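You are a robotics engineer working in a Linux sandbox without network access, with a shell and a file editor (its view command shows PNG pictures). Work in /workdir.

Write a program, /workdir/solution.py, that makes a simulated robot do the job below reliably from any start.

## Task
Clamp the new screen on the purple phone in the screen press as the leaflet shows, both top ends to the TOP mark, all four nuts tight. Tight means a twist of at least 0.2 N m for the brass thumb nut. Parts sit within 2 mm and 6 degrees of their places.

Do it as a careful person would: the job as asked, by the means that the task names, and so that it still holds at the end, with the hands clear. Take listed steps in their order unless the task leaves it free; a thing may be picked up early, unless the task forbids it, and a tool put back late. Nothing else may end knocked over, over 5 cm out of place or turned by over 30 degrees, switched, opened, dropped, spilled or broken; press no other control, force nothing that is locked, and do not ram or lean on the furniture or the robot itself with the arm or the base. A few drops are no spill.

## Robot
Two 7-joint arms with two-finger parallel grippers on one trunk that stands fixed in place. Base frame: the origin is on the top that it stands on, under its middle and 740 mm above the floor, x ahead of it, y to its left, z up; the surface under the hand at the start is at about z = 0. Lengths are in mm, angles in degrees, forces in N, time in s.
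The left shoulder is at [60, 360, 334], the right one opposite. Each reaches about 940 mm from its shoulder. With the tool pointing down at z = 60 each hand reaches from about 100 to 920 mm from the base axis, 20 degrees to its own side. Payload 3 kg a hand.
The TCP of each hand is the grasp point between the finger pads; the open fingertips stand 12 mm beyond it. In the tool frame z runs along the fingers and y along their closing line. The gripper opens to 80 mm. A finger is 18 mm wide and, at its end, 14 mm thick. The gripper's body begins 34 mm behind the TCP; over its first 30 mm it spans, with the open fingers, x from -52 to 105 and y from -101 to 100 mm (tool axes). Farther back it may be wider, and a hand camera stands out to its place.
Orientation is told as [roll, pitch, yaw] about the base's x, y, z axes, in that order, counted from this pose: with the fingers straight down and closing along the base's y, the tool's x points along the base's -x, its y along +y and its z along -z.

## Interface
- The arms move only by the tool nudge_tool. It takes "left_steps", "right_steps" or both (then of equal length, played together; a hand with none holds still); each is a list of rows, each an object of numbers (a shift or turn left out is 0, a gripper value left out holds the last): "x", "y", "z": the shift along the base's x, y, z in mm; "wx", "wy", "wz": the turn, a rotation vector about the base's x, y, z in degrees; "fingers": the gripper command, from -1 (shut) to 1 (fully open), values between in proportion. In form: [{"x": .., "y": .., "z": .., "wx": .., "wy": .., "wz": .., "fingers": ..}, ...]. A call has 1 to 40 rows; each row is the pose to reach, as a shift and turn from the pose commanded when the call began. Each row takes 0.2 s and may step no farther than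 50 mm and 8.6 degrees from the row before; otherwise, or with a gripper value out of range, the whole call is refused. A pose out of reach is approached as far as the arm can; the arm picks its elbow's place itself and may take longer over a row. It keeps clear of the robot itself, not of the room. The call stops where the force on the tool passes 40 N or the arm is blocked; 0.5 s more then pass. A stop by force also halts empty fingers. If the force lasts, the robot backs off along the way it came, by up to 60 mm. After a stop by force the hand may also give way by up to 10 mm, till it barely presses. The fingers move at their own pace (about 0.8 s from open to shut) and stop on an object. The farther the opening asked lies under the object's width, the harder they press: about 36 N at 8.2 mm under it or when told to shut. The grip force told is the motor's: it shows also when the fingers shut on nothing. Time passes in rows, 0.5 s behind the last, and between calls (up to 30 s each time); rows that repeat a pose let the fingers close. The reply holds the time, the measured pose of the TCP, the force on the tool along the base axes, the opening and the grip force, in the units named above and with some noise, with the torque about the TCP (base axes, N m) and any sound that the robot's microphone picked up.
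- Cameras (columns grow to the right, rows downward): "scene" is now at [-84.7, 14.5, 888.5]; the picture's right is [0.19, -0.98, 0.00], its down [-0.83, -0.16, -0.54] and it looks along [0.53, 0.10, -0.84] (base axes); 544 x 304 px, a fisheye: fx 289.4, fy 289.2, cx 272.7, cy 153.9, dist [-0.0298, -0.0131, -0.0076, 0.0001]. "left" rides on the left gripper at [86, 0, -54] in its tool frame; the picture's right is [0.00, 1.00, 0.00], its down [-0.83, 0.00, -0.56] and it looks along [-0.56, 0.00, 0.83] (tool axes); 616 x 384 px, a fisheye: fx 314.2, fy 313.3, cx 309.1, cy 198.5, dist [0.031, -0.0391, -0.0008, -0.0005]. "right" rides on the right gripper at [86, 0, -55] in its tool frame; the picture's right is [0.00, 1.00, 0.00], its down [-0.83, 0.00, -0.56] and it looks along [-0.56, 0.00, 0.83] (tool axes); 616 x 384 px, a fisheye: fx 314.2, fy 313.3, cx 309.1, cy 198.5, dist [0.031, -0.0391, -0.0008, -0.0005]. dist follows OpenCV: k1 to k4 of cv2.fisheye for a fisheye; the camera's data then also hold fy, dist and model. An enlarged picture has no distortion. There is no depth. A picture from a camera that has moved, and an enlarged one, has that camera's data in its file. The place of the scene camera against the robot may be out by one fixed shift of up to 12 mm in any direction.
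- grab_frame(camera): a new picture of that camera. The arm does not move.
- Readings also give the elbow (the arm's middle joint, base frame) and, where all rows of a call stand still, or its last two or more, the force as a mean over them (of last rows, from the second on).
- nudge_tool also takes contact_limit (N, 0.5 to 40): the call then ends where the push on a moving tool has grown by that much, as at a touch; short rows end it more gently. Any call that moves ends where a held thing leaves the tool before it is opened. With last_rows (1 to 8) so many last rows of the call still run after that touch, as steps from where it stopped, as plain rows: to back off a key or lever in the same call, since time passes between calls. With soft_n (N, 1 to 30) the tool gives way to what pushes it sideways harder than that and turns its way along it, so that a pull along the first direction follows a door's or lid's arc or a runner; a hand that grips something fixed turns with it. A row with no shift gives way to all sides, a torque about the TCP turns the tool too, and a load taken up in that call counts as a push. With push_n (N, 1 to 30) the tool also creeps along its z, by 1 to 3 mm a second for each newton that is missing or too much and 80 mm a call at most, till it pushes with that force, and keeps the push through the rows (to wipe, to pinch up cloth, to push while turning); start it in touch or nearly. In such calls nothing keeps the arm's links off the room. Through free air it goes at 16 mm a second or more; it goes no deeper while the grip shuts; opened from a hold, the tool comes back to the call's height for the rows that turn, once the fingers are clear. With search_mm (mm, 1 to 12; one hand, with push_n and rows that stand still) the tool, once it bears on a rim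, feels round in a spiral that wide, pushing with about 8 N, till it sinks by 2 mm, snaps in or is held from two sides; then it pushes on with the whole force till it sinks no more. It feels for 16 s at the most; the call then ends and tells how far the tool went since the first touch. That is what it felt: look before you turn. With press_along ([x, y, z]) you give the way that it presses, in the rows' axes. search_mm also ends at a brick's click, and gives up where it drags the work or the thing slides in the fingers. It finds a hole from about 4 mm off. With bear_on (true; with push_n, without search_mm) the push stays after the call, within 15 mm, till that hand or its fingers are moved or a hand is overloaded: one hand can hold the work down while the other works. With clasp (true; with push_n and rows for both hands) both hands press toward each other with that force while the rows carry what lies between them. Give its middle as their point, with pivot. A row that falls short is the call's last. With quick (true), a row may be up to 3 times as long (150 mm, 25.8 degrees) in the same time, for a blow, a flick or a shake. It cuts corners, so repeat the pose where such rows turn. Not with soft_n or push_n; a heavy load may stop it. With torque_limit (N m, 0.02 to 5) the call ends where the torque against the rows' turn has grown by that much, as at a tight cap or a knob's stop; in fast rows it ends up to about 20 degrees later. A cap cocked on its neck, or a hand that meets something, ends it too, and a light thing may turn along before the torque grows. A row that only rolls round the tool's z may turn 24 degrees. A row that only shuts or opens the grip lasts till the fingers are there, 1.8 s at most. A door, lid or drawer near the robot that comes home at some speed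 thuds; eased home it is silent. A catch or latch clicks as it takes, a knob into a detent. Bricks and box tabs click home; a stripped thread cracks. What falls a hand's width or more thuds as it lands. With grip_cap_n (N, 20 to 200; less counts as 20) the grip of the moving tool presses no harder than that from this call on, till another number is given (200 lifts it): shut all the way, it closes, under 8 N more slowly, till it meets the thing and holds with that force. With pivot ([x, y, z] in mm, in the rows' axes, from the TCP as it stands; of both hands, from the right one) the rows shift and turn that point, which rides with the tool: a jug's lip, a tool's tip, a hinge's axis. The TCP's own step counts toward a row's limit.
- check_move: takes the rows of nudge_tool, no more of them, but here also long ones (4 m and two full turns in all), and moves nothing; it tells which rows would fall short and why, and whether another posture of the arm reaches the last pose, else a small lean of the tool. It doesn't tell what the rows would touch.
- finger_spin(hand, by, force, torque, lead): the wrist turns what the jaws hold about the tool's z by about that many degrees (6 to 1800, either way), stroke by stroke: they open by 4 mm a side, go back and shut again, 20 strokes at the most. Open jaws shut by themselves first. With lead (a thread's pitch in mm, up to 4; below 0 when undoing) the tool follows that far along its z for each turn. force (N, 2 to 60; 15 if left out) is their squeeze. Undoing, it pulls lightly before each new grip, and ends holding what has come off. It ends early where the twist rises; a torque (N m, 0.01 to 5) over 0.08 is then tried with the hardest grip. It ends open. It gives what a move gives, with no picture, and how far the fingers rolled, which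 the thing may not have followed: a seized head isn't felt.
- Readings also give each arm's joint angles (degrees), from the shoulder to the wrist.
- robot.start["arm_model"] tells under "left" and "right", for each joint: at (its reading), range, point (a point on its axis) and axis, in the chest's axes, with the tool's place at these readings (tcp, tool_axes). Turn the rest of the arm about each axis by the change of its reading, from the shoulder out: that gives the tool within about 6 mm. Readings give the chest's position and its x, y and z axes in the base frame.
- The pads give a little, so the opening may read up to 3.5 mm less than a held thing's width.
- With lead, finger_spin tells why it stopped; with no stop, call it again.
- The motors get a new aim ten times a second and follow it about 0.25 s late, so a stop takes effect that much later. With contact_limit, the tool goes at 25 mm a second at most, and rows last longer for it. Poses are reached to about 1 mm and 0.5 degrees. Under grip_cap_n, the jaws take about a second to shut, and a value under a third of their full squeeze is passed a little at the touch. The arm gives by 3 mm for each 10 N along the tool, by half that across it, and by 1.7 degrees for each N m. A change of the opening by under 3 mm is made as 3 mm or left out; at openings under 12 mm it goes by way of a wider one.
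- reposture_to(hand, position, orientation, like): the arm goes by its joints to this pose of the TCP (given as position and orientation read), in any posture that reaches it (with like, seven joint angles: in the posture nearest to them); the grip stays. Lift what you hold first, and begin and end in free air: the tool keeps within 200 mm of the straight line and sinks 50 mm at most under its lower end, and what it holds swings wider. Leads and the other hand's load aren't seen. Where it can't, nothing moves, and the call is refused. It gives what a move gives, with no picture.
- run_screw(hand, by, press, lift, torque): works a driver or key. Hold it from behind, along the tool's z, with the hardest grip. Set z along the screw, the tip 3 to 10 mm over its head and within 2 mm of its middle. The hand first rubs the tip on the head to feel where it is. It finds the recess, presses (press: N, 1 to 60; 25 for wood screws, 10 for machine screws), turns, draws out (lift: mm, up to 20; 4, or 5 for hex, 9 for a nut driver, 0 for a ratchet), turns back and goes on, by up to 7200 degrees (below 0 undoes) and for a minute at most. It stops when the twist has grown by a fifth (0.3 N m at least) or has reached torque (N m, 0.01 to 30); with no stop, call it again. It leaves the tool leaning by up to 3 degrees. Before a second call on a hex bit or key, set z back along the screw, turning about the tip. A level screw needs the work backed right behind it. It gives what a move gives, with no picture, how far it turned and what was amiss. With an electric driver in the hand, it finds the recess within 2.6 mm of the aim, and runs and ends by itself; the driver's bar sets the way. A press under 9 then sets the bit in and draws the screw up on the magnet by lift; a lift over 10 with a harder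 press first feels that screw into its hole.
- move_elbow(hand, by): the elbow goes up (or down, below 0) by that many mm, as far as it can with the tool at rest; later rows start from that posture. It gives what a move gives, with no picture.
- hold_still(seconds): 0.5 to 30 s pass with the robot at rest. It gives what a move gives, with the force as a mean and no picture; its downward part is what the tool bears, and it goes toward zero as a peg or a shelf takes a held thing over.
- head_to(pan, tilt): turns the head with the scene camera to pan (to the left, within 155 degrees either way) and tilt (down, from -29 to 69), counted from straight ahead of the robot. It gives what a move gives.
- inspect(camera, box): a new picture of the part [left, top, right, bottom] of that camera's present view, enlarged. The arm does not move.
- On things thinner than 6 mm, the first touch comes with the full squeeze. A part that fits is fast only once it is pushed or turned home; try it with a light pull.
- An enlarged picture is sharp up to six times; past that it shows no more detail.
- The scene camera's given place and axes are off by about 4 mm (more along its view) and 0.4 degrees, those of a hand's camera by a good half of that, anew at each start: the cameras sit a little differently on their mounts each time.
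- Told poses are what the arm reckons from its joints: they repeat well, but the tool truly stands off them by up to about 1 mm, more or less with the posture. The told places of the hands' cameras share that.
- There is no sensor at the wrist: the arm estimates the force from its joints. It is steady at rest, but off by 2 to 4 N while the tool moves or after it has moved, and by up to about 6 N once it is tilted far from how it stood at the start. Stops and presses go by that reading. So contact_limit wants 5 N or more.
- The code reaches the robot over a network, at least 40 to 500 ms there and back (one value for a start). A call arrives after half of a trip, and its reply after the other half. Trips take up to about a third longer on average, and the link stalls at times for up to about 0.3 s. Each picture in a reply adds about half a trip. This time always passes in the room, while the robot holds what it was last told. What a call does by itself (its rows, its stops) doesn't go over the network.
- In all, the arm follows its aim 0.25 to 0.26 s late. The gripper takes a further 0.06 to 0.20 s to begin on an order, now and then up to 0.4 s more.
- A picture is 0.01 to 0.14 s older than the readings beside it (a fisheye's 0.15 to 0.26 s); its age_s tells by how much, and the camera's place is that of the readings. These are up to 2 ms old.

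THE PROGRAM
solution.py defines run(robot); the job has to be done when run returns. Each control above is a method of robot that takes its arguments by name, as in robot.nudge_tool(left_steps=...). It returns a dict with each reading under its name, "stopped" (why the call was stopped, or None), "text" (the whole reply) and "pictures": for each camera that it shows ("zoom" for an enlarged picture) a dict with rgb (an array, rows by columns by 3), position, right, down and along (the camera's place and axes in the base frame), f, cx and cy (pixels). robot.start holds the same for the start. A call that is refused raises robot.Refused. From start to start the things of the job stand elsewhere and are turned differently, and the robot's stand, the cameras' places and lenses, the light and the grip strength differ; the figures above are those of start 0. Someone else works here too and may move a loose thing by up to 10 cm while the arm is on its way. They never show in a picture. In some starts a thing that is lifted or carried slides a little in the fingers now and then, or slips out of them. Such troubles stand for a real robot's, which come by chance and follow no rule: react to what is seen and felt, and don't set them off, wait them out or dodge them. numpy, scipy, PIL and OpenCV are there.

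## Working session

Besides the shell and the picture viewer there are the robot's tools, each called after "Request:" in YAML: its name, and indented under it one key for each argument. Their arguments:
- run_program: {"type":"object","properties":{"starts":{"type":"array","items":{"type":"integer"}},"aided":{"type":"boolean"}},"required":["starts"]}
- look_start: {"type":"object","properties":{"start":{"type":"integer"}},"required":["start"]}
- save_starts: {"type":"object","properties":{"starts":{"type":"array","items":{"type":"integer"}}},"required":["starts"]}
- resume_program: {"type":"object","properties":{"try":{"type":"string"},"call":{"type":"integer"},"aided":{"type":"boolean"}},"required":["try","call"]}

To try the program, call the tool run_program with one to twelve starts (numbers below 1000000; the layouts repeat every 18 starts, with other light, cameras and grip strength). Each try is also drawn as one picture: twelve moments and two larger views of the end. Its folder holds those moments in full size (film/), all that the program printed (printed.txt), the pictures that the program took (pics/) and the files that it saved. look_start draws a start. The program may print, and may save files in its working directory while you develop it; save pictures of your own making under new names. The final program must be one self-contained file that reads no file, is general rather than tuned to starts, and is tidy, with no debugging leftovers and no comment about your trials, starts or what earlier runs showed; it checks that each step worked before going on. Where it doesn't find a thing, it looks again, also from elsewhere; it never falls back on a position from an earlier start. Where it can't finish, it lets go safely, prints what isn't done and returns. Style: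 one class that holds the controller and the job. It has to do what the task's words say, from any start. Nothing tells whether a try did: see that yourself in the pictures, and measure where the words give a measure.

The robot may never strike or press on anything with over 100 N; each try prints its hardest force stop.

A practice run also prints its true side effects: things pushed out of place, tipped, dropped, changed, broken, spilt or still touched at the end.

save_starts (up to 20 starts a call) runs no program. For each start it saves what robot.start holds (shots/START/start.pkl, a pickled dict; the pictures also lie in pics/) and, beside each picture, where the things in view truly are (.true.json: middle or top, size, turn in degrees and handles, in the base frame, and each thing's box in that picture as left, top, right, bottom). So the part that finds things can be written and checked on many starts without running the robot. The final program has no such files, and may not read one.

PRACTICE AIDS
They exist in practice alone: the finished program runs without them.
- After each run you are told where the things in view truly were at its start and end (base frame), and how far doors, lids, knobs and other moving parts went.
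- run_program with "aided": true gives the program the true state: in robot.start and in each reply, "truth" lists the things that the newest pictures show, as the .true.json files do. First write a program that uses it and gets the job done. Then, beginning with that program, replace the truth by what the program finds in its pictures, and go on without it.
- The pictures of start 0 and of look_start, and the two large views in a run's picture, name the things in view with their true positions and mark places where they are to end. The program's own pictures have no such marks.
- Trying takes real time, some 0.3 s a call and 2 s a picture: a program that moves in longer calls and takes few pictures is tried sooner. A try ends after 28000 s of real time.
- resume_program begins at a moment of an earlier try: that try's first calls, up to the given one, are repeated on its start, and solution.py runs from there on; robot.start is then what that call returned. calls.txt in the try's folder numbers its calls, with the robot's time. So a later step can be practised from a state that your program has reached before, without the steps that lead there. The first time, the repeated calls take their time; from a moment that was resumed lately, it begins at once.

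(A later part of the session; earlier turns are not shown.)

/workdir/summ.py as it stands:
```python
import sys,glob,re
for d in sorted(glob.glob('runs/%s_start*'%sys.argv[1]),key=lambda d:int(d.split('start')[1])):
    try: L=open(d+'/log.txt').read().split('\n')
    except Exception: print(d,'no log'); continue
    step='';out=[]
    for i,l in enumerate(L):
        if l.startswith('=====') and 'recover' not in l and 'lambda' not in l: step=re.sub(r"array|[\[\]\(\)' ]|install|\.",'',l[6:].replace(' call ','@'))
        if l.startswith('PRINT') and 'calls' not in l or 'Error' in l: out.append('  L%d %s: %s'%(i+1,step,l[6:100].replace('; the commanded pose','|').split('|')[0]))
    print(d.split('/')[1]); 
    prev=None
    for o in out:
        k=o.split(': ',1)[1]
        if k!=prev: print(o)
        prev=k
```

Request:
run_program:
  starts: [5,7,9,11,13,14,16,4,6,8,10,12]
  aided: true

```text
start 5: the program ran to its end; ended at 800 s after 449 calls; force stops 0; side effects: none; picture: runs/022_start5/film.png
truly, at the start (base frame, mm): purple phone body middle [223.0, 270.0, 14.0], turned -88.0 degrees; replacement screen middle [308.0, 270.0, 11.0], turned -92.0 degrees; yellow pressure pad middle [393.0, 270.0, 8.0], turned -87.0 degrees; red clamp bar middle [233.0, -102.0, 8.0], turned 95.0 degrees; red clamp bar middle [204.0, -172.0, 8.0], turned -105.0 degrees; white stop sleeve middle [372.0, 145.0, 14.0], turned 61.0 degrees; thick washer middle [218.0, -230.0, 12.0], turned -90.0 degrees; white stop sleeve middle [461.0, 228.0, 7.0], turned -99.0 degrees; thick washer middle [218.0, -275.0, 12.0], turned -90.0 degrees; white stop sleeve middle [361.0, -135.0, 14.0], turned -102.0 degrees; thick washer middle [278.0, -230.0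, 12.0], turned -90.0 degrees; white stop sleeve middle [360.0, 66.0, 14.0], turned 86.0 degrees; thick washer middle [278.0, -275.0, 12.0], turned -90.0 degrees; brass thumb nut middle [420.0, -103.0, 11.0], turned -136.0 degrees; brass thumb nut middle [442.0, -52.0, 11.0], turned -15.0 degrees; brass thumb nut middle [333.0, -234.0, 11.0], turned 150.0 degrees
truly, at the end (base frame, mm): purple phone body middle [263.0, 35.0, 21.0], turned -90.0 degrees; replacement screen middle [262.0, 35.0, 26.0], turned -89.0 degrees; yellow pressure pad middle [263.0, 37.0, 32.0], turned -90.0 degrees; red clamp bar middle [262.0, 73.0, 42.0], turned 90.0 degrees; red clamp bar middle [263.0, -3.0, 42.0], turned -90.0 degrees; white stop sleeve middle [210.0, 73.0, 26.0], turned 65.0 degrees; thick washer middle [198.0, -44.0, 17.0], turned 133.0 degrees; white stop sleeve middle [314.0, -2.0, 26.0], turned -153.0 degrees; thick washer middle [210.0, 74.0, 49.0], turned -96.0 degrees; white stop sleeve middle [314.0, 74.0, 26.0], turned -140.0 degrees; thick washer middle [211.0, -3.0, 49.0], turned -103.0 degrees; white stop sleeve middle [211.0, -3.0, 26.0], turned 71.0 degrees; thick washer middle [315.0, 73.0, 49.0], turned -87.0 degrees; brass thumb nut middle [420.0, -103.0, 11.0], turned -136.0 degrees; brass thumb nut middle [442.0, -52.0, 11.0], turned -15.0 degrees; brass thumb nut middle [333.0, -234.0, 11.0], turned 150.0 degrees
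Not done: fit the washer (1), fit the nut (4), tighten the nut (4)
calls {'calls': 449, 'pics': 94} cpu 215 real 1773

start 7: the program ran to its end; ended at 1613 s after 622 calls; force stops 0; side effects: none; picture: runs/022_start7/film.png
truly, at the start (base frame, mm): purple phone body middle [273.0, 170.0, 14.0], turned -88.0 degrees; replacement screen middle [358.0, 170.0, 11.0], turned -92.0 degrees; yellow pressure pad middle [430.0, 266.0, 8.0], turned -89.0 degrees; red clamp bar middle [163.0, -197.0, 5.0], turned -136.0 degrees; red clamp bar middle [303.0, -270.0, 8.0], turned -88.0 degrees; white stop sleeve middle [439.0, -72.0, 14.0], turned -105.0 degrees; thick washer middle [268.0, -330.0, 12.0], turned -90.0 degrees; white stop sleeve middle [461.0, 63.0, 14.0], turned 118.0 degrees; thick washer middle [268.0, -375.0, 12.0], turned -90.0 degrees; white stop sleeve middle [406.0, -188.0, 14.0], turned -151.0 degrees; thick washer middle [328.0, -330.0, 12.0], turned -90.0 degrees; white stop sleeve middle [473.0, -176.0, 14.0], turned -114.0 degrees; thick washer middle [328.0, -375.0, 12.0], turned -90.0 degrees; brass thumb nut middle [486.0, -229.0, 11.0], turned -126.0 degrees; brass thumb nut middle [428.0, -267.0, 11.0], turned -90.0 degrees; brass thumb nut middle [502.0, -414.0, 8.0], turned 6.0 degrees
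truly, at the end (base frame, mm): purple phone body middle [312.0, -63.0, 21.0], turned -91.0 degrees; replacement screen middle [311.0, -63.0, 26.0], turned -91.0 degrees; yellow pressure pad middle [312.0, -63.0, 32.0], turned -90.0 degrees; red clamp bar middle [311.0, -26.0, 42.0], turned -91.0 degrees; red clamp bar middle [312.0, -102.0, 42.0], turned -91.0 degrees; white stop sleeve middle [364.0, -102.0, 26.0], turned -177.0 degrees; white stop sleeve middle [259.0, -101.0, 26.0], turned 112.0 degrees; white stop sleeve middle [364.0, -26.0, 26.0], turned -136.0 degrees; thick washer middle [259.0, -101.0, 49.0], turned -105.0 degrees; white stop sleeve middle [260.0, -24.0, 26.0], turned -125.0 degrees; thick washer middle [363.0, -102.0, 49.0], turned -88.0 degrees; brass thumb nut middle [259.0, -101.0, 57.0], turned -160.0 degrees; brass thumb nut middle [364.0, -26.0, 57.0], turned -127.0 degrees; brass thumb nut middle [260.0, -25.0, 57.0], turned -2.0 degrees; brass thumb nut middle [363.0, -102.0, 57.0], turned 5.0 degrees; power bank leaflet middle [639.0, 331.0, 843.0], turned -90.0 degrees
The screen is clamped and all four nuts are tight.
calls {'calls': 622, 'pics': 135} cpu 59 real 4305

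start 9: the program ran to its end; ended at 1562 s after 581 calls; force stops 0; side effects: none; picture: runs/022_start9/film.png
truly, at the start (base frame, mm): purple phone body middle [273.0, 170.0, 14.0], turned -88.0 degrees; replacement screen middle [358.0, 170.0, 11.0], turned -92.0 degrees; yellow pressure pad middle [475.0, 257.0, 8.0], turned -162.0 degrees; red clamp bar middle [303.0, -215.0, 8.0], turned -90.0 degrees; red clamp bar middle [232.0, -273.0, 8.0], turned -86.0 degrees; white stop sleeve middle [496.0, -156.0, 14.0], turned 95.0 degrees; thick washer middle [268.0, -330.0, 12.0], turned -90.0 degrees; white stop sleeve middle [489.0, -217.0, 14.0], turned -55.0 degrees; thick washer middle [268.0, -375.0, 12.0], turned -90.0 degrees; white stop sleeve middle [474.0, 48.0, 14.0], turned 52.0 degrees; thick washer middle [328.0, -330.0, 12.0], turned -90.0 degrees; white stop sleeve middle [396.0, 80.0, 14.0], turned 99.0 degrees; thick washer middle [328.0, -375.0, 12.0], turned -90.0 degrees; brass thumb nut middle [436.0, -118.0, 11.0], turned 133.0 degrees; brass thumb nut middle [370.0, -265.0, 11.0], turned 89.0 degrees; brass thumb nut middle [507.0, -408.0, 8.0], turned 106.0 degrees
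truly, at the end (base frame, mm): purple phone body middle [311.0, -63.0, 21.0], turned -91.0 degrees; replacement screen middle [312.0, -63.0, 26.0], turned -91.0 degrees; yellow pressure pad middle [312.0, -63.0, 32.0], turned -90.0 degrees; red clamp bar middle [311.0, -101.0, 42.0], turned -91.0 degrees; red clamp bar middle [312.0, -26.0, 42.0], turned -91.0 degrees; white stop sleeve middle [364.0, -26.0, 26.0], turned 106.0 degrees; thick washer middle [259.0, -101.0, 49.0], turned -108.0 degrees; white stop sleeve middle [363.0, -102.0, 26.0], turned -67.0 degrees; white stop sleeve middle [259.0, -25.0, 26.0], turned 57.0 degrees; white stop sleeve middle [259.0, -101.0, 26.0], turned 84.0 degrees; thick washer middle [364.0, -102.0, 49.0], turned -68.0 degrees; brass thumb nut middle [364.0, -26.0, 57.0], turned 87.0 degrees; brass thumb nut middle [259.0, -101.0, 57.0], turned 55.0 degrees; brass thumb nut middle [260.0, -25.0, 57.0], turned 82.0 degrees; brass thumb nut middle [363.0, -102.0, 58.0], turned -103.0 degrees; power bank leaflet middle [639.0, 331.0, 843.0], turned -90.0 degrees
The screen is clamped and all four nuts are tight.
calls {'calls': 581, 'pics': 133} cpu 59 real 4190

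start 11: the program ran to its end; ended at 1795 s after 653 calls; force stops 0; side effects: none; picture: runs/022_start11/film.png
truly, at the start (base frame, mm): purple phone body middle [223.0, 270.0, 14.0], turned -88.0 degrees; replacement screen middle [308.0, 270.0, 11.0], turned -92.0 degrees; yellow pressure pad middle [393.0, 270.0, 8.0], turned -87.0 degrees; red clamp bar middle [139.0, -49.0, 13.0], turned -1.0 degrees; red clamp bar middle [165.0, -191.0, 8.0], turned -10.0 degrees; white stop sleeve middle [363.0, -60.0, 14.0], turned -103.0 degrees; white stop sleeve middle [430.0, 182.0, 14.0], turned -150.0 degrees; white stop sleeve middle [413.0, -102.0, 14.0], turned 11.0 degrees; thick washer middle [278.0, -230.0, 12.0], turned -90.0 degrees; white stop sleeve middle [347.0, -112.0, 14.0], turned -71.0 degrees; thick washer middle [278.0, -275.0, 12.0], turned -90.0 degrees; brass thumb nut middle [415.0, 115.0, 11.0], turned 16.0 degrees; brass thumb nut middle [426.0, 29.0, 11.0], turned 94.0 degrees; brass thumb nut middle [339.0, -246.0, 11.0], turned -64.0 degrees; brass thumb nut middle [455.0, -252.0, 8.0], turned -59.0 degrees; screen press leaflet middle [561.0, 48.0, 133.0], turned -90.0 degrees
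truly, at the end (base frame, mm): purple phone body middle [262.0, 37.0, 21.0], turned -91.0 degrees; replacement screen middle [262.0, 37.0, 26.0], turned -91.0 degrees; yellow pressure pad middle [262.0, 38.0, 32.0], turned -91.0 degrees; red clamp bar middle [263.0, 75.0, 42.0], turned -91.0 degrees; red clamp bar middle [262.0, 0.0, 42.0], turned -91.0 degrees; white stop sleeve middle [211.0, 76.0, 26.0], turned -102.0 degrees; thick washer middle [210.0, 0.0, 49.0], turned -105.0 degrees; white stop sleeve middle [209.0, 1.0, 26.0], turned -159.0 degrees; thick washer middle [314.0, -1.0, 49.0], turned -89.0 degrees; white stop sleeve middle [315.0, 75.0, 26.0], turned 2.0 degrees; thick washer middle [315.0, 75.0, 49.0], turned -96.0 degrees; white stop sleeve middle [313.0, -1.0, 26.0], turned -65.0 degrees; thick washer middle [211.0, 77.0, 49.0], turned -98.0 degrees; brass thumb nut middle [315.0, 75.0, 57.0], turned -6.0 degrees; brass thumb nut middle [210.0, 0.0, 58.0], turned 85.0 degrees; brass thumb nut middle [313.0, -1.0, 57.0], turned 152.0 degrees
The screen is clamped and all four nuts are tight.
calls {'calls': 653, 'pics': 140} cpu 72 real 4826

start 13: the program ran to its end; ended at 1709 s after 587 calls; force stops 0; side effects: none; picture: runs/022_start13/film.png
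truly, at the start (base frame, mm): purple phone body middle [273.0, 220.0, 14.0], turned -88.0 degrees; replacement screen middle [358.0, 220.0, 11.0], turned -92.0 degrees; yellow pressure pad middle [460.0, 223.0, 8.0], turned 92.0 degrees; red clamp bar middle [173.0, -94.0, 5.0], turned 26.0 degrees; red clamp bar middle [298.0, -180.0, 8.0], turned -129.0 degrees; white stop sleeve middle [495.0, -141.0, 14.0], turned -89.0 degrees; thick washer middle [268.0, -280.0, 12.0], turned -90.0 degrees; white stop sleeve middle [350.0, 115.0, 14.0], turned -67.0 degrees; thick washer middle [268.0, -325.0, 12.0], turned -90.0 degrees; white stop sleeve middle [514.0, -18.0, 7.0], turned -89.0 degrees; thick washer middle [328.0, -280.0, 12.0], turned -90.0 degrees; white stop sleeve middle [443.0, -61.0, 14.0], turned -111.0 degrees; thick washer middle [328.0, -325.0, 12.0], turned -90.0 degrees; brass thumb nut middle [419.0, 5.0, 11.0], turned -154.0 degrees; brass thumb nut middle [428.0, -217.0, 11.0], turned -90.0 degrees; brass thumb nut middle [485.0, -266.0, 11.0], turned 109.0 degrees
truly, at the end (base frame, mm): purple phone body middle [311.0, -13.0, 21.0], turned -90.0 degrees; replacement screen middle [312.0, -13.0, 26.0], turned -90.0 degrees; yellow pressure pad middle [312.0, -13.0, 32.0], turned 90.0 degrees; red clamp bar middle [311.0, 25.0, 42.0], turned 90.0 degrees; red clamp bar middle [311.0, -51.0, 42.0], turned -90.0 degrees; white stop sleeve middle [259.0, -50.0, 26.0], turned -93.0 degrees; thick washer middle [259.0, -51.0, 49.0], turned -77.0 degrees; white stop sleeve middle [364.0, 25.0, 26.0], turned -32.0 degrees; white stop sleeve middle [364.0, -51.0, 26.0], turned 85.0 degrees; white stop sleeve middle [260.0, 25.0, 26.0],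 turned -35.0 degrees; thick washer middle [363.0, -52.0, 49.0], turned -84.0 degrees; brass thumb nut middle [364.0, 25.0, 57.0], turned 176.0 degrees; brass thumb nut middle [259.0, -51.0, 57.0], turned -109.0 degrees; brass thumb nut middle [260.0, 25.0, 57.0], turned 73.0 degrees; brass thumb nut middle [363.0, -51.0, 57.0], turned -141.0 degrees; power bank leaflet middle [639.0, 381.0, 843.0], turned -90.0 degrees
The screen is clamped and all four nuts are tight.
calls {'calls': 587, 'pics': 130} cpu 79 real 4540

start 14: the program ran to its end; ended at 558 s after 293 calls; force stops 0; side effects: none; picture: runs/022_start14/film.png
truly, at the start (base frame, mm): purple phone body middle [223.0, 270.0, 14.0], turned -88.0 degrees; replacement screen middle [308.0, 270.0, 11.0], turned -92.0 degrees; yellow pressure pad middle [440.0, 323.0, 8.0], turned -98.0 degrees; red clamp bar middle [253.0, -115.0, 8.0], turned -90.0 degrees; red clamp bar middle [253.0, -170.0, 8.0], turned -88.0 degrees; white stop sleeve middle [429.0, 115.0, 14.0], turned -123.0 degrees; thick washer middle [218.0, -230.0, 12.0], turned -90.0 degrees; white stop sleeve middle [459.0, 15.0, 7.0], turned -92.0 degrees; thick washer middle [218.0, -275.0, 12.0], turned -90.0 degrees; white stop sleeve middle [446.0, 224.0, 14.0], turned -135.0 degrees; thick washer middle [278.0, -230.0, 12.0], turned -90.0 degrees; white stop sleeve middle [382.0, 127.0, 14.0], turned -142.0 degrees; thick washer middle [278.0, -275.0, 12.0], turned -90.0 degrees; brass thumb nut middle [378.0, -115.0, 11.0], turned -90.0 degrees; brass thumb nut middle [411.0, -156.0, 11.0], turned 9.0 degrees; brass thumb nut middle [318.0, -241.0, 11.0], turned -82.0 degrees
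truly, at the end (base frame, mm): purple phone body middle [263.0, 35.0, 21.0], turned -90.0 degrees; replacement screen middle [270.0, 77.0, 29.0], turned -90.0 degrees; yellow pressure pad middle [440.0, 323.0, 8.0], turned -98.0 degrees; red clamp bar middle [253.0, -115.0, 8.0], turned -90.0 degrees; red clamp bar middle [253.0, -170.0, 8.0], turned -88.0 degrees; white stop sleeve middle [429.0, 115.0, 14.0], turned -123.0 degrees; thick washer middle [218.0, -230.0, 12.0], turned -90.0 degrees; white stop sleeve middle [459.0, 15.0, 7.0], turned -92.0 degrees; thick washer middle [218.0, -275.0, 12.0], turned -90.0 degrees; white stop sleeve middle [446.0, 224.0, 14.0], turned -135.0 degrees; thick washer middle [278.0, -230.0, 12.0], turned -90.0 degrees; white stop sleeve middle [382.0, 127.0, 14.0], turned -142.0 degrees; thick washer middle [278.0, -275.0, 12.0], turned -90.0 degrees; brass thumb nut middle [378.0, -115.0, 11.0], turned -90.0 degrees; brass thumb nut middle [411.0, -156.0, 11.0], turned 9.0 degrees; brass thumb nut middle [318.0, -241.0, 11.0], turned -82.0 degrees
Not done: fit the screen (1), fit the pad (1), fit the sleeve (4), fit
calls {'calls': 293, 'pics': 83} cpu 212 real 1274

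start 16: the program ran to its end; ended at 1672 s after 589 calls; force stops 0; side effects: none; picture: runs/022_start16/film.png
truly, at the start (base frame, mm): purple phone body middle [273.0, 270.0, 14.0], turned -88.0 degrees; replacement screen middle [358.0, 270.0, 11.0], turned -92.0 degrees; yellow pressure pad middle [443.0, 270.0, 8.0], turned -87.0 degrees; red clamp bar middle [254.0, -118.0, 8.0], turned 88.0 degrees; red clamp bar middle [303.0, -170.0, 8.0], turned -88.0 degrees; white stop sleeve middle [480.0, -60.0, 14.0], turned -132.0 degrees; thick washer middle [268.0, -230.0, 12.0], turned -90.0 degrees; white stop sleeve middle [410.0, -143.0, 14.0], turned 124.0 degrees; thick washer middle [268.0, -275.0, 12.0], turned -90.0 degrees; white stop sleeve middle [413.0, -46.0, 14.0], turned 79.0 degrees; thick washer middle [328.0, -230.0, 12.0], turned -90.0 degrees; white stop sleeve middle [424.0, 172.0, 14.0], turned 174.0 degrees; thick washer middle [328.0, -275.0, 12.0], turned -90.0 degrees; brass thumb nut middle [479.0, -183.0, 11.0], turned 114.0 degrees; brass thumb nut middle [371.0, -116.0, 11.0], turned -69.0 degrees; brass thumb nut middle [430.0, -314.0, 10.0], turned -78.0 degrees
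truly, at the end (base frame, mm): purple phone body middle [311.0, 34.0, 21.0], turned -92.0 degrees; replacement screen middle [311.0, 34.0, 26.0], turned -92.0 degrees; yellow pressure pad middle [311.0, 34.0, 32.0], turned -92.0 degrees; red clamp bar middle [310.0, -5.0, 42.0], turned 89.0 degrees; red clamp bar middle [313.0, 72.0, 42.0], turned -92.0 degrees; white stop sleeve middle [362.0, -6.0, 26.0], turned -152.0 degrees; thick washer middle [260.0, 73.0, 49.0], turned -72.0 degrees; white stop sleeve middle [260.0, 73.0, 26.0], turned -162.0 degrees; thick washer middle [362.0, -6.0, 49.0], turned -101.0 degrees; white stop sleeve middle [364.0, 70.0, 26.0], turned 69.0 degrees; thick washer middle [258.0, -3.0, 49.0], turned -103.0 degrees; white stop sleeve middle [258.0, -2.0, 26.0], turned 161.0 degrees; thick washer middle [364.0, 71.0, 49.0], turned -104.0 degrees; brass thumb nut middle [260.0, 73.0, 57.0], turned 75.0 degrees; brass thumb nut middle [257.0, -3.0, 57.0], turned -109.0 degrees; brass thumb nut middle [361.0, -6.0, 57.0], turned 172.0 degrees
The screen is clamped and all four nuts are tight.
calls {'calls': 589, 'pics': 139} cpu 66 real 4808

start 4: the program ran to its end; ended at 1657 s after 664 calls; force stops 0; side effects: none; picture: runs/022_start4/film.png
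truly, at the start (base frame, mm): purple phone body middle [223.0, 270.0, 14.0], turned -88.0 degrees; replacement screen middle [308.0, 270.0, 11.0], turned -92.0 degrees; yellow pressure pad middle [415.0, 356.0, 8.0], turned 54.0 degrees; red clamp bar middle [253.0, -115.0, 8.0], turned -90.0 degrees; red clamp bar middle [122.0, -193.0, 7.0], turned -103.0 degrees; white stop sleeve middle [418.0, 2.0, 14.0], turned 85.0 degrees; thick washer middle [218.0, -230.0, 12.0], turned -90.0 degrees; white stop sleeve middle [426.0, 53.0, 14.0], turned -54.0 degrees; thick washer middle [218.0, -275.0, 12.0], turned -90.0 degrees; white stop sleeve middle [390.0, -168.0, 14.0], turned -135.0 degrees; thick washer middle [278.0, -230.0, 12.0], turned -90.0 degrees; white stop sleeve middle [361.0, 179.0, 14.0], turned -123.0 degrees; thick washer middle [278.0, -275.0, 12.0], turned -90.0 degrees; brass thumb nut middle [350.0, -106.0, 11.0], turned 47.0 degrees; brass thumb nut middle [430.0, -80.0, 11.0], turned 165.0 degrees; brass thumb nut middle [438.0, -201.0, 11.0], turned -101.0 degrees
truly, at the end (base frame, mm): purple phone body middle [263.0, 35.0, 21.0], turned -90.0 degrees; replacement screen middle [263.0, 35.0, 26.0], turned -90.0 degrees; yellow pressure pad middle [263.0, 35.0, 32.0], turned 89.0 degrees; red clamp bar middle [263.0, -2.0, 42.0], turned -91.0 degrees; red clamp bar middle [263.0, 73.0, 42.0], turned 89.0 degrees; white stop sleeve middle [210.0, 74.0, 26.0], turned 74.0 degrees; thick washer middle [315.0, -3.0, 49.0], turned -100.0 degrees; white stop sleeve middle [315.0, 72.0, 26.0], turned -62.0 degrees; thick washer middle [211.0, 74.0, 49.0], turned -96.0 degrees; white stop sleeve middle [315.0, -3.0, 26.0], turned -121.0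 degrees; thick washer middle [210.0, -2.0, 49.0], turned -97.0 degrees; white stop sleeve middle [211.0, -2.0, 26.0], turned -126.0 degrees; thick washer middle [315.0, 73.0, 49.0], turned -52.0 degrees; brass thumb nut middle [315.0, 73.0, 57.0], turned 27.0 degrees; brass thumb nut middle [314.0, -3.0, 58.0], turned 161.0 degrees; brass thumb nut middle [210.0, -2.0, 57.0], turned -120.0 degrees
The screen is clamped and all four nuts are tight.
calls {'calls': 664, 'pics': 140} cpu 73 real 4325

start 6: the program ran to its end; ended at 1320 s after 596 calls; force stops 0; side effects: none; picture: runs/022_start6/film.png
truly, at the start (base frame, mm): purple phone body middle [273.0, 220.0, 14.0], turned -88.0 degrees; replacement screen middle [358.0, 220.0, 11.0], turned -92.0 degrees; yellow pressure pad middle [476.0, 292.0, 8.0], turned -21.0 degrees; red clamp bar middle [116.0, -109.0, 5.0], turned 177.0 degrees; red clamp bar middle [281.0, -190.0, 8.0], turned 115.0 degrees; white stop sleeve middle [482.0, 21.0, 14.0], turned -65.0 degrees; thick washer middle [268.0, -280.0, 12.0], turned -90.0 degrees; white stop sleeve middle [473.0, -46.0, 14.0], turned 31.0 degrees; thick washer middle [268.0, -325.0, 12.0], turned -90.0 degrees; white stop sleeve middle [354.0, 103.0, 14.0], turned 75.0 degrees; thick washer middle [328.0, -280.0, 12.0], turned -90.0 degrees; white stop sleeve middle [484.0, 121.0, 14.0], turned -97.0 degrees; thick washer middle [328.0, -325.0, 12.0], turned -90.0 degrees; brass thumb nut middle [494.0, 82.0, 11.0], turned -5.0 degrees; brass thumb nut middle [429.0, -131.0, 11.0], turned 15.0 degrees; brass thumb nut middle [457.0, -262.0, 11.0], turned -164.0 degrees
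truly, at the end (base frame, mm): replacement screen middle [312.0, -14.0, 26.0], turned -90.0 degrees; yellow pressure pad middle [312.0, -14.0, 32.0], turned -90.0 degrees; red clamp bar middle [312.0, 24.0, 42.0], turned 90.0 degrees; red clamp bar middle [312.0, -52.0, 42.0], turned 90.0 degrees; white stop sleeve middle [364.0, 23.0, 26.0], turned -59.0 degrees; white stop sleeve middle [259.0, -52.0, 26.0], turned 34.0 degrees; white stop sleeve middle [364.0, -52.0, 26.0], turned -21.0 degrees; white stop sleeve middle [259.0, 24.0, 26.0], turned -70.0 degrees; thick washer middle [364.0, -52.0, 49.0], turned -85.0 degrees; brass thumb nut middle [400.0, 41.0, 11.0], turned -17.0 degrees; brass thumb nut middle [260.0, 24.0, 57.0], turned 41.0 degrees; brass thumb nut middle [364.0, 24.0, 58.0], turned 168.0 degrees; brass thumb nut middle [260.0, -52.0, 57.0], turned 16.0 degrees; power bank leaflet middle [639.0, 381.0, 843.0], turned -90.0 degrees; keypad handset leaflet middle [639.0, -473.0, 843.0], turned -90.0 degrees
Not done: fit the nut (1), tighten the nut (4)
calls {'calls': 596, 'pics': 136} cpu 70 real 3330

start 8: the program ran to its end; ended at 1672 s after 563 calls; force stops 0; side effects: none; picture: runs/022_start8/film.png
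truly, at the start (base frame, mm): purple phone body middle [273.0, 270.0, 14.0], turned -88.0 degrees; replacement screen middle [358.0, 270.0, 11.0], turned -92.0 degrees; yellow pressure pad middle [443.0, 270.0, 8.0], turned -87.0 degrees; red clamp bar middle [303.0, -115.0, 8.0], turned -90.0 degrees; red clamp bar middle [103.0, -105.0, 5.0], turned 177.0 degrees; white stop sleeve middle [482.0, 132.0, 14.0], turned -18.0 degrees; thick washer middle [268.0, -230.0, 12.0], turned -90.0 degrees; white stop sleeve middle [435.0, 97.0, 14.0], turned 14.0 degrees; thick washer middle [268.0, -275.0, 12.0], turned -90.0 degrees; white stop sleeve middle [481.0, 64.0, 14.0], turned 127.0 degrees; thick washer middle [328.0, -230.0, 12.0], turned -90.0 degrees; white stop sleeve middle [418.0, -51.0, 14.0], turned 149.0 degrees; thick washer middle [328.0, -275.0, 12.0], turned -90.0 degrees; brass thumb nut middle [409.0, -92.0, 11.0], turned -15.0 degrees; brass thumb nut middle [462.0, -121.0, 11.0], turned -76.0 degrees; brass thumb nut middle [469.0, -262.0, 11.0], turned -16.0 degrees
truly, at the end (base frame, mm): purple phone body middle [312.0, 35.0, 21.0], turned -90.0 degrees; replacement screen middle [312.0, 35.0, 26.0], turned -90.0 degrees; yellow pressure pad middle [312.0, 35.0, 32.0], turned -91.0 degrees; red clamp bar middle [312.0, -4.0, 42.0], turned -90.0 degrees; red clamp bar middle [313.0, 73.0, 42.0], turned -91.0 degrees; white stop sleeve middle [260.0, -2.0, 26.0], turned -27.0 degrees; thick washer middle [260.0, -3.0, 49.0], turned -130.0 degrees; white stop sleeve middle [364.0, 72.0, 26.0], turned -58.0 degrees; thick washer middle [365.0, 73.0, 49.0], turned -55.0 degrees; white stop sleeve middle [260.0, 73.0, 26.0], turned 125.0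 degrees; thick washer middle [261.0, 73.0, 49.0], turned -110.0 degrees; white stop sleeve middle [364.0, -4.0, 26.0], turned -134.0 degrees; thick washer middle [364.0, -4.0, 49.0], turned -92.0 degrees; brass thumb nut middle [260.0, -3.0, 57.0], turned -34.0 degrees; brass thumb nut middle [364.0, 72.0, 57.0], turned -94.0 degrees; brass thumb nut middle [260.0, 73.0, 57.0], turned -44.0 degrees
The screen is clamped and all four nuts are tight.
calls {'calls': 563, 'pics': 134} cpu 54 real 4338

start 10: the program ran to its end; ended at 1511 s after 578 calls; force stops 0; side effects: none; picture: runs/022_start10/film.png
truly, at the start (base frame, mm): purple phone body middle [273.0, 220.0, 14.0], turned -88.0 degrees; replacement screen middle [358.0, 220.0, 11.0], turned -92.0 degrees; yellow pressure pad middle [485.0, 257.0, 8.0], turned 158.0 degrees; red clamp bar middle [303.0, -165.0, 8.0], turned -90.0 degrees; red clamp bar middle [303.0, -220.0, 8.0], turned -88.0 degrees; white stop sleeve middle [474.0, 13.0, 14.0], turned 114.0 degrees; thick washer middle [268.0, -280.0, 12.0], turned -90.0 degrees; white stop sleeve middle [434.0, 156.0, 14.0], turned -15.0 degrees; thick washer middle [268.0, -325.0, 12.0], turned -90.0 degrees; white stop sleeve middle [403.0, -128.0, 14.0], turned -113.0 degrees; thick washer middle [328.0, -280.0, 12.0], turned -90.0 degrees; white stop sleeve middle [412.0, 22.0, 14.0], turned -80.0 degrees; thick washer middle [328.0, -325.0, 12.0], turned -90.0 degrees; brass thumb nut middle [472.0, 68.0, 11.0], turned -31.0 degrees; brass thumb nut middle [443.0, -215.0, 11.0], turned 134.0 degrees; brass thumb nut middle [213.0, -314.0, 9.0], turned -137.0 degrees
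truly, at the end (base frame, mm): purple phone body middle [310.0, -12.0, 21.0], turned -90.0 degrees; replacement screen middle [310.0, -12.0, 26.0], turned -90.0 degrees; yellow pressure pad middle [310.0, -12.0, 32.0], turned 90.0 degrees; red clamp bar middle [309.0, -50.0, 42.0], turned -90.0 degrees; red clamp bar middle [310.0, 25.0, 42.0], turned -90.0 degrees; white stop sleeve middle [362.0, 25.0, 26.0], turned 100.0 degrees; white stop sleeve middle [258.0, -50.0, 26.0], turned -24.0 degrees; thick washer middle [363.0, -51.0, 49.0], turned -103.0 degrees; white stop sleeve middle [362.0, -50.0, 26.0], turned -111.0 degrees; thick washer middle [257.0, -50.0, 49.0], turned -58.0 degrees; white stop sleeve middle [258.0, 26.0, 26.0], turned -92.0 degrees; thick washer middle [259.0, 26.0, 49.0], turned -93.0 degrees; brass thumb nut middle [258.0, -50.0, 57.0], turned -61.0 degrees; brass thumb nut middle [362.0, 25.0, 57.0], turned 121.0 degrees; brass thumb nut middle [362.0, -51.0, 58.0], turned -179.0 degrees; brass thumb nut middle [258.0, 26.0, 57.0], turned 111.0 degrees
The screen is clamped and all four nuts are tight.
calls {'calls': 578, 'pics': 133} cpu 67 real 4401

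start 12: the program ran to its end; ended at 1763 s after 620 calls; force stops 0; side effects: none; picture: runs/022_start12/film.png
truly, at the start (base frame, mm): purple phone body middle [223.0, 270.0, 14.0], turned -88.0 degrees; replacement screen middle [308.0, 270.0, 11.0], turned -92.0 degrees; yellow pressure pad middle [393.0, 270.0, 8.0], turned -87.0 degrees; red clamp bar middle [253.0, -115.0, 8.0], turned -90.0 degrees; red clamp bar middle [35.0, -126.0, 5.0], turned 46.0 degrees; white stop sleeve middle [413.0, 167.0, 14.0], turned -23.0 degrees; white stop sleeve middle [419.0, 60.0, 14.0], turned -63.0 degrees; white stop sleeve middle [429.0, 1.0, 14.0], turned 44.0 degrees; thick washer middle [278.0, -230.0, 12.0], turned -90.0 degrees; white stop sleeve middle [434.0, -128.0, 14.0], turned 12.0 degrees; thick washer middle [278.0, -275.0, 12.0], turned -90.0 degrees; brass thumb nut middle [347.0, -109.0, 11.0], turned 28.0 degrees; brass thumb nut middle [422.0, -167.0, 11.0], turned 38.0 degrees; brass thumb nut middle [339.0, -299.0, 11.0], turned -57.0 degrees; brass thumb nut middle [436.0, -226.0, 11.0], turned -161.0 degrees; screen press leaflet middle [578.0, 156.0, 133.0], turned -92.0 degrees
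truly, at the end (base frame, mm): purple phone body middle [262.0, 36.0, 21.0], turned -90.0 degrees; replacement screen middle [262.0, 36.0, 26.0], turned -90.0 degrees; yellow pressure pad middle [262.0, 37.0, 32.0], turned -91.0 degrees; red clamp bar middle [262.0, -1.0, 42.0], turned -90.0 degrees; red clamp bar middle [262.0, 75.0, 42.0], turned 89.0 degrees; white stop sleeve middle [209.0, -1.0, 26.0], turned -22.0 degrees; thick washer middle [210.0, 75.0, 49.0], turned -98.0 degrees; white stop sleeve middle [314.0, 74.0, 26.0], turned -61.0 degrees; thick washer middle [313.0, -2.0, 49.0], turned -80.0 degrees; white stop sleeve middle [313.0, -2.0, 26.0], turned 40.0 degrees; thick washer middle [209.0, -2.0, 49.0], turned -97.0 degrees; white stop sleeve middle [210.0, 75.0, 26.0], turned 70.0 degrees; thick washer middle [314.0, 74.0, 49.0], turned -67.0 degrees; brass thumb nut middle [210.0, 75.0, 57.0], turned -9.0 degrees; brass thumb nut middle [209.0, -1.0, 57.0], turned 10.0 degrees; brass thumb nut middle [313.0, -2.0, 57.0], turned -86.0 degrees
The screen is clamped and all four nuts are tight.
calls {'calls': 620, 'pics': 139} cpu 67 real 4848
```

```bash
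cd /workdir; python summ.py 022 | cut -c1-150
```

```text
022_start4
  L624 nut,38,-52@424: a move was stopped in row 6 (left hand): the held thing left the tool
  L793 nut,-38,-52@509: the press is not where it was
  L823 nut,38,52@550: a move was stopped in row 6 (right hand): the held thing left the tool
  L1004 tighten38,52@649: The screen is clamped and all four nuts are tight.
022_start5
  L437 washer,38,-52@281: a move was stopped in row 7 (left hand): the held thing left the tool
  L565 washer,38,52@379: there is no way to take the washer
  L656 washer,38,52@379: Not done: fit the washer (1), fit the nut (4), tighten the nut (4)
022_start6
  L608 nut,-38,52@389: a move was stopped in row 5 (left hand): the held thing left the tool
  L762 nut,38,52@489: the nut is not where it was
  L884 nut,38,52@489: Not done: fit the nut (1), tighten the nut (4)
022_start7
  L102 screen,0,0@49: a move was stopped in row 4 (right hand): the held thing left the tool
  L689 nut,-38,52@437: ish PRESS MOVED [313. -65.] [312. -63.]
  L746 nut,-38,-52@470: the press is not where it was
  L939 tighten38,52@605: The screen is clamped and all four nuts are tight.
022_start8
  L888 tighten38,52@549: The screen is clamped and all four nuts are tight.
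022_start9
  L674 nut,-38,-52@413: the press is not where it was
  L841 tighten-38,-52@535: ish PRESS MOVED [313. -65.] [311. -64.]
  L893 tighten38,52@565: The screen is clamped and all four nuts are tight.
022_start10
  L160 sleeve,38,-52@92: the sleeve has moved
  L174 sleeve,38,-52@92: the sleeve is not where it was
  L711 nut,-38,-52@444: ish PRESS MOVED [313. -15.] [312. -13.]
  L895 tighten38,52@559: The screen is clamped and all four nuts are tight.
022_start11
  L590 nut,38,-52@396: a move was stopped in row 4 (left hand): the held thing left the tool
  L761 nut,-38,-52@482: the press is not where it was
  L817 nut,38,52@527: ish PRESS MOVED [263.  35.] [263.  37.]
  L984 tighten38,52@639: The screen is clamped and all four nuts are tight.
022_start12
  L675 nut,-38,-52@429: the nut has moved
  L685 nut,-38,-52@429: the nut is not where it was
  L717 nut,-38,-52@429: the press is not where it was
  L807 tighten38,-52@533: ish PRESS MOVED [263.  35.] [262.  37.]
  L949 tighten38,52@606: The screen is clamped and all four nuts are tight.
022_start13
  L654 nut,-38,52@405: ish PRESS MOVED [313. -15.] [312. -13.]
  L894 tighten38,52@569: The screen is clamped and all four nuts are tight.
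022_start14
  L115 screen,0,0@54: a move was stopped in row 9 (right hand): the held thing left the tool
  L173 screen,0,0@54: the screen is not where it was
  L645 screen,0,0@54: Not done: fit the screen (1), fit the pad (1), fit the sleeve (4), fit the bar (2), fit the wa
022_start16
  L543 nut,38,-52@353: a move was stopped in row 7 (left hand): the held thing left the tool
  L709 nut,-38,-52@435: the press is not where it was
  L756 nut,38,52@474: ish PRESS MOVED [313.  35.] [311.  35.]
  L786 nut,38,52@474: the press is not where it was
  L935 tighten38,52@570: The screen is clamped and all four nuts are tight.
```

```bash
cd /workdir && sed -n 748,830p runs/022_start6/log.txt | cut -c1-170
```

```text
  fit <genexpr> nut 0.92 d[ 0.24 -0.26 -2.27] r[-0.49 -0.49  0.01]
  fit <genexpr> nut 0.25 d[-0.18  0.02 -1.25] r[ 0.86 -1.36 -0.1 ]
SEAT nut d[-0.26 -0.24  0.73] r[-0.49  0.48  0.01]
===== install ['nut', array([38., 52.])] call 489
   #491 t1201 nudge_tool l  p[280.4, 25.2, 137.3] o[-0.1, -0.1, -178.7] F[-0.4, -0.4, 0.0] w80.0 g0 el[144, 333, 648] q7=-108 q4=156 q3=101
   #492 t1203 nudge_tool l  p[303.9, 27.7, 129.5] o[-0.1, -0.1, -139.9] F[-0.8, 1.1, -0.6] w80.0 g0 el[86, 272, 648] q7=-95 q4=154 q3=99
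   #493 t1205 nudge_tool l  p[343.5, 32.5, 119.7] o[0.1, -0.1, -77.7] F[-1.4, -0.4, -1.0] w80.0 g0 el[43, 206, 621] q7=-56 q4=148 q3=109
   #494 t1209 nudge_tool l  p[400.9, 39.4, 102.8] o[0.1, 0.2, 14.9] F[-2.4, 0.5, -0.2] w80.0 g0 el[18, 124, 556] q7=17 q4=138 q3=110
   #495 inspect {'camera': 'left', 'box': [200, 65, 420, 286]}
STOCK 0.0s
   #497 t1211 nudge_tool l  p[401.1, 39.1, 198.2] o[0.1, 0.2, 14.9] F[-0.9, 0.4, -1.3] w80.0 g0 el[-17, 164, 584] q7=23 q4=139 q3=88
   #498 inspect {'camera': 'left', 'box': [127, 0, 493, 365]}
STOCK 0.9s 
     nut [401.02  39.75   7.76] yaw -127.0 tilt 0.0 0.95 TRUE [400.0, 41.0, 11.0] yaw -17.0 tilt 0
PRINT the nut is not where it was
===== recover call 498
   #500 t1214 nudge_tool l  p[401.0, 39.2, 202.9] o[0.1, 0.2, 14.9] F[-1.9, -0.9, -1.3] w80.0 g0 el[-18, 166, 585] q7=24 q4=139 q3=87
   #502 t1217 nudge_tool l  p[401.2, 40.1, 102.1] o[-0.1, -0.3, 15.2] F[-1.4, -0.2, -0.2] w80.0 g0 el[19, 125, 557] q7=17 q4=139 q3=110
   #503 inspect {'camera': 'left', 'box': [200, 63, 422, 285]}
STOCK 0.0s
   #505 t1220 nudge_tool l  p[401.4, 39.9, 197.9] o[-0.1, -0.3, 15.3] F[-1.3, -0.6, -0.6] w80.0 g0 el[-14, 169, 588] q7=24 q4=139 q3=88
   #506 inspect {'camera': 'left', 'box': [127, 0, 494, 366]}
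STOCK 1.1s 
     nut [400.83  39.83   7.92] yaw 81.5 tilt 0.0 0.93 TRUE [400.0, 41.0, 11.0] yaw -17.0 tilt 0
PRINT the nut is not where it was
===== recover call 506
   #508 t1223 nudge_tool l  p[401.1, 39.8, 203.0] o[-0.1, -0.3, 15.3] F[-1.4, 0.8, -0.1] w80.0 g0 el[-16, 170, 589] q7=25 q4=139 q3=87
   #510 t1226 nudge_tool l  p[400.5, 39.5, 102.8] o[-0.2, 0.1, 14.9] F[-0.1, 1.1, 0.1] w80.0 g0 el[23, 128, 561] q7=17 q4=139 q3=110
   #511 inspect {'camera': 'left', 'box': [202, 65, 422, 286]}
STOCK 0.0s
   #513 t1228 nudge_tool l  p[400.7, 39.8, 197.5] o[-0.2, 0.2, 14.8] F[-0.5, 1.1, -0.4] w80.0 g0 el[-10, 173, 592] q7=24 q4=139 q3=88
   #514 inspect {'camera': 'left', 'box': [128, 0, 494, 366]}
STOCK 0.8s 
     nut [401.24  39.6    7.59] yaw 170.1 tilt 0.0 0.95 TRUE [400.0, 41.0, 11.0] yaw -17.0 tilt 0
PRINT the nut is not where it was
===== recover call 514
   #516 t1232 nudge_tool l  p[400.6, 40.0, 202.7] o[-0.2, 0.1, 14.8] F[-0.8, 0.9, -0.7] w80.0 g0 el[-12, 174, 593] q7=25 q4=139 q3=87
   #518 t1234 nudge_tool l  p[400.8, 39.4, 102.6] o[-0.1, -0.1, 14.9] F[0.1, 0.7, -1.1] w80.0 g0 el[26, 130, 564] q7=18 q4=139 q3=111
   #519 inspect {'camera': 'left', 'box': [201, 65, 422, 285]}
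STOCK 0.0s
   #521 t1237 nudge_tool l  p[400.9, 39.7, 197.9] o[-0.1, -0.2, 14.9] F[-0.9, 0.7, -0.1] w80.0 g0 el[-10, 173, 592] q7=25 q4=139 q3=88
   #522 inspect {'camera': 'left', 'box': [128, 0, 493, 365]}
STOCK 0.8s 
     nut [401.3   39.95   7.54] yaw -156.9 tilt 0.0 0.96 TRUE [400.0, 41.0, 11.0] yaw -17.0 tilt 0
PRINT the nut is not where it was
===== recover call 522
   #524 t1240 nudge_tool l  p[400.7, 39.7, 203.0] o[-0.1, -0.2, 14.9] F[1.8, 0.0, -0.8] w80.0 g0 el[-12, 175, 593] q7=25 q4=139 q3=87
   #526 t1242 nudge_tool l  p[401.3, 39.6, 102.6] o[0.1, -0.1, 14.9] F[-1.3, 0.8, -2.4] w80.0 g0 el[30, 133, 567] q7=19 q4=139 q3=112
   #527 inspect {'camera': 'left', 'box': [201, 64, 422, 285]}
STOCK 0.0s
   #529 t1245 nudge_tool l  p[401.3, 40.0, 197.5] o[0.1, -0.1, 14.9] F[-1.6, 0.0, -0.7] w80.0 g0 el[-6, 177, 596] q7=26 q4=139 q3=88
   #530 inspect {'camera': 'left', 'box': [127, 0, 493, 366]}
STOCK 0.8s 
     nut [401.41  39.77   7.33] yaw -167.7 tilt 0.0 0.96 TRUE [400.0, 41.0, 11.0] yaw -17.0 tilt 0
PRINT the nut is not where it was
===== recover call 530
   #532 t1248 nudge_tool l  p[401.2, 40.0, 202.1] o[0.1, -0.1, 14.9] F[-1.1, 0.0, -1.5] w80.0 g0 el[-8, 178, 597] q7=26 q4=139 q3=88
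   #534 t1250 nudge_tool l  p[401.1, 40.0, 102.0] o[0.1, -0.1, 14.9] F[-1.8, 0.7, -0.8] w80.0 g0 el[32, 134, 568] q7=19 q4=139 q3=112
   #535 inspect {'camera': 'left', 'box': [200, 64, 421, 286]}
STOCK 0.0s
   #537 t1253 nudge_tool l  p[401.1, 39.8, 197.3] o[0.1, -0.1, 14.9] F[-0.4, 1.1, 0.5] w80.0 g0 el[-2, 181, 600] q7=27 q4=140 q3=89
   #538 inspect {'camera': 'left', 'box': [127, 0, 493, 366]}
STOCK 0.8s 
     nut [401.33  39.98   7.54] yaw -172.2 tilt 0.0 0.99 TRUE [400.0, 41.0, 11.0] yaw -17.0 tilt 0
PRINT the nut is not where it was
===== recover call 538
   #540 t1256 nudge_tool l  p[401.3, 39.8, 202.4] o[0.1, -0.1, 14.9] F[-1.7, 0.8, -0.8] w80.0 g0 el[-4, 183, 601] q7=27 q4=139 q3=87
   #542 t1258 nudge_tool l  p[402.0, 40.0, 102.2] o[-0.1, 0.3, 15.4] F[-1.1, -0.2, -0.4] w80.0 g0 el[37, 137, 572] q7=20 q4=139 q3=113
   #543 inspect {'camera': 'left', 'box': [201, 64, 422, 285]}
STOCK 0.0s
   #545 t1261 nudge_tool l  p[402.0, 39.7, 197.2] o[-0.1, 0.3, 15.4] F[-0.6, -0.6, -1.1] w80.0 g0 el[3, 185, 604] q7=28 q4=140 q3=89
   #546 inspect {'camera': 'left', 'box': [128, 0, 494, 366]}
STOCK 0.8s 
     nut [401.13  39.61   7.59] yaw -149.0 tilt 0.0 0.96 TRUE [400.0, 41.0, 11.0] yaw -17.0 tilt 0
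PRINT the nut is not where it was
===== recover call 546
   #548 t1264 nudge_tool l  p[401.7, 39.5, 202.9] o[-0.1, 0.3, 15.4] F[-1.4, -0.2, -1.4] w80.0 g0 el[0, 187, 604] q7=28 q4=139 q3=87
   #550 t1266 nudge_tool l  p[400.6, 39.7, 102.9] o[0.0, 0.0, 14.9] F[-1.2, 1.6, -1.0] w80.0 g0 el[39, 141, 575] q7=20 q4=139 q3=113
   #551 inspect {'camera': 'left', 'box': [201, 65, 421, 285]}
STOCK 0.0s
   #553 t1269 nudge_tool l  p[400.9, 40.2, 197.4] o[0.0, 0.0, 14.9] F[0.2, 0.0, -0.9] w80.0 g0 el[5, 190, 607] q7=28 q4=140 q3=88
   #554 inspect {'camera': 'left', 'box': [126, 0, 493, 366]}
STOCK 0.9s 
```

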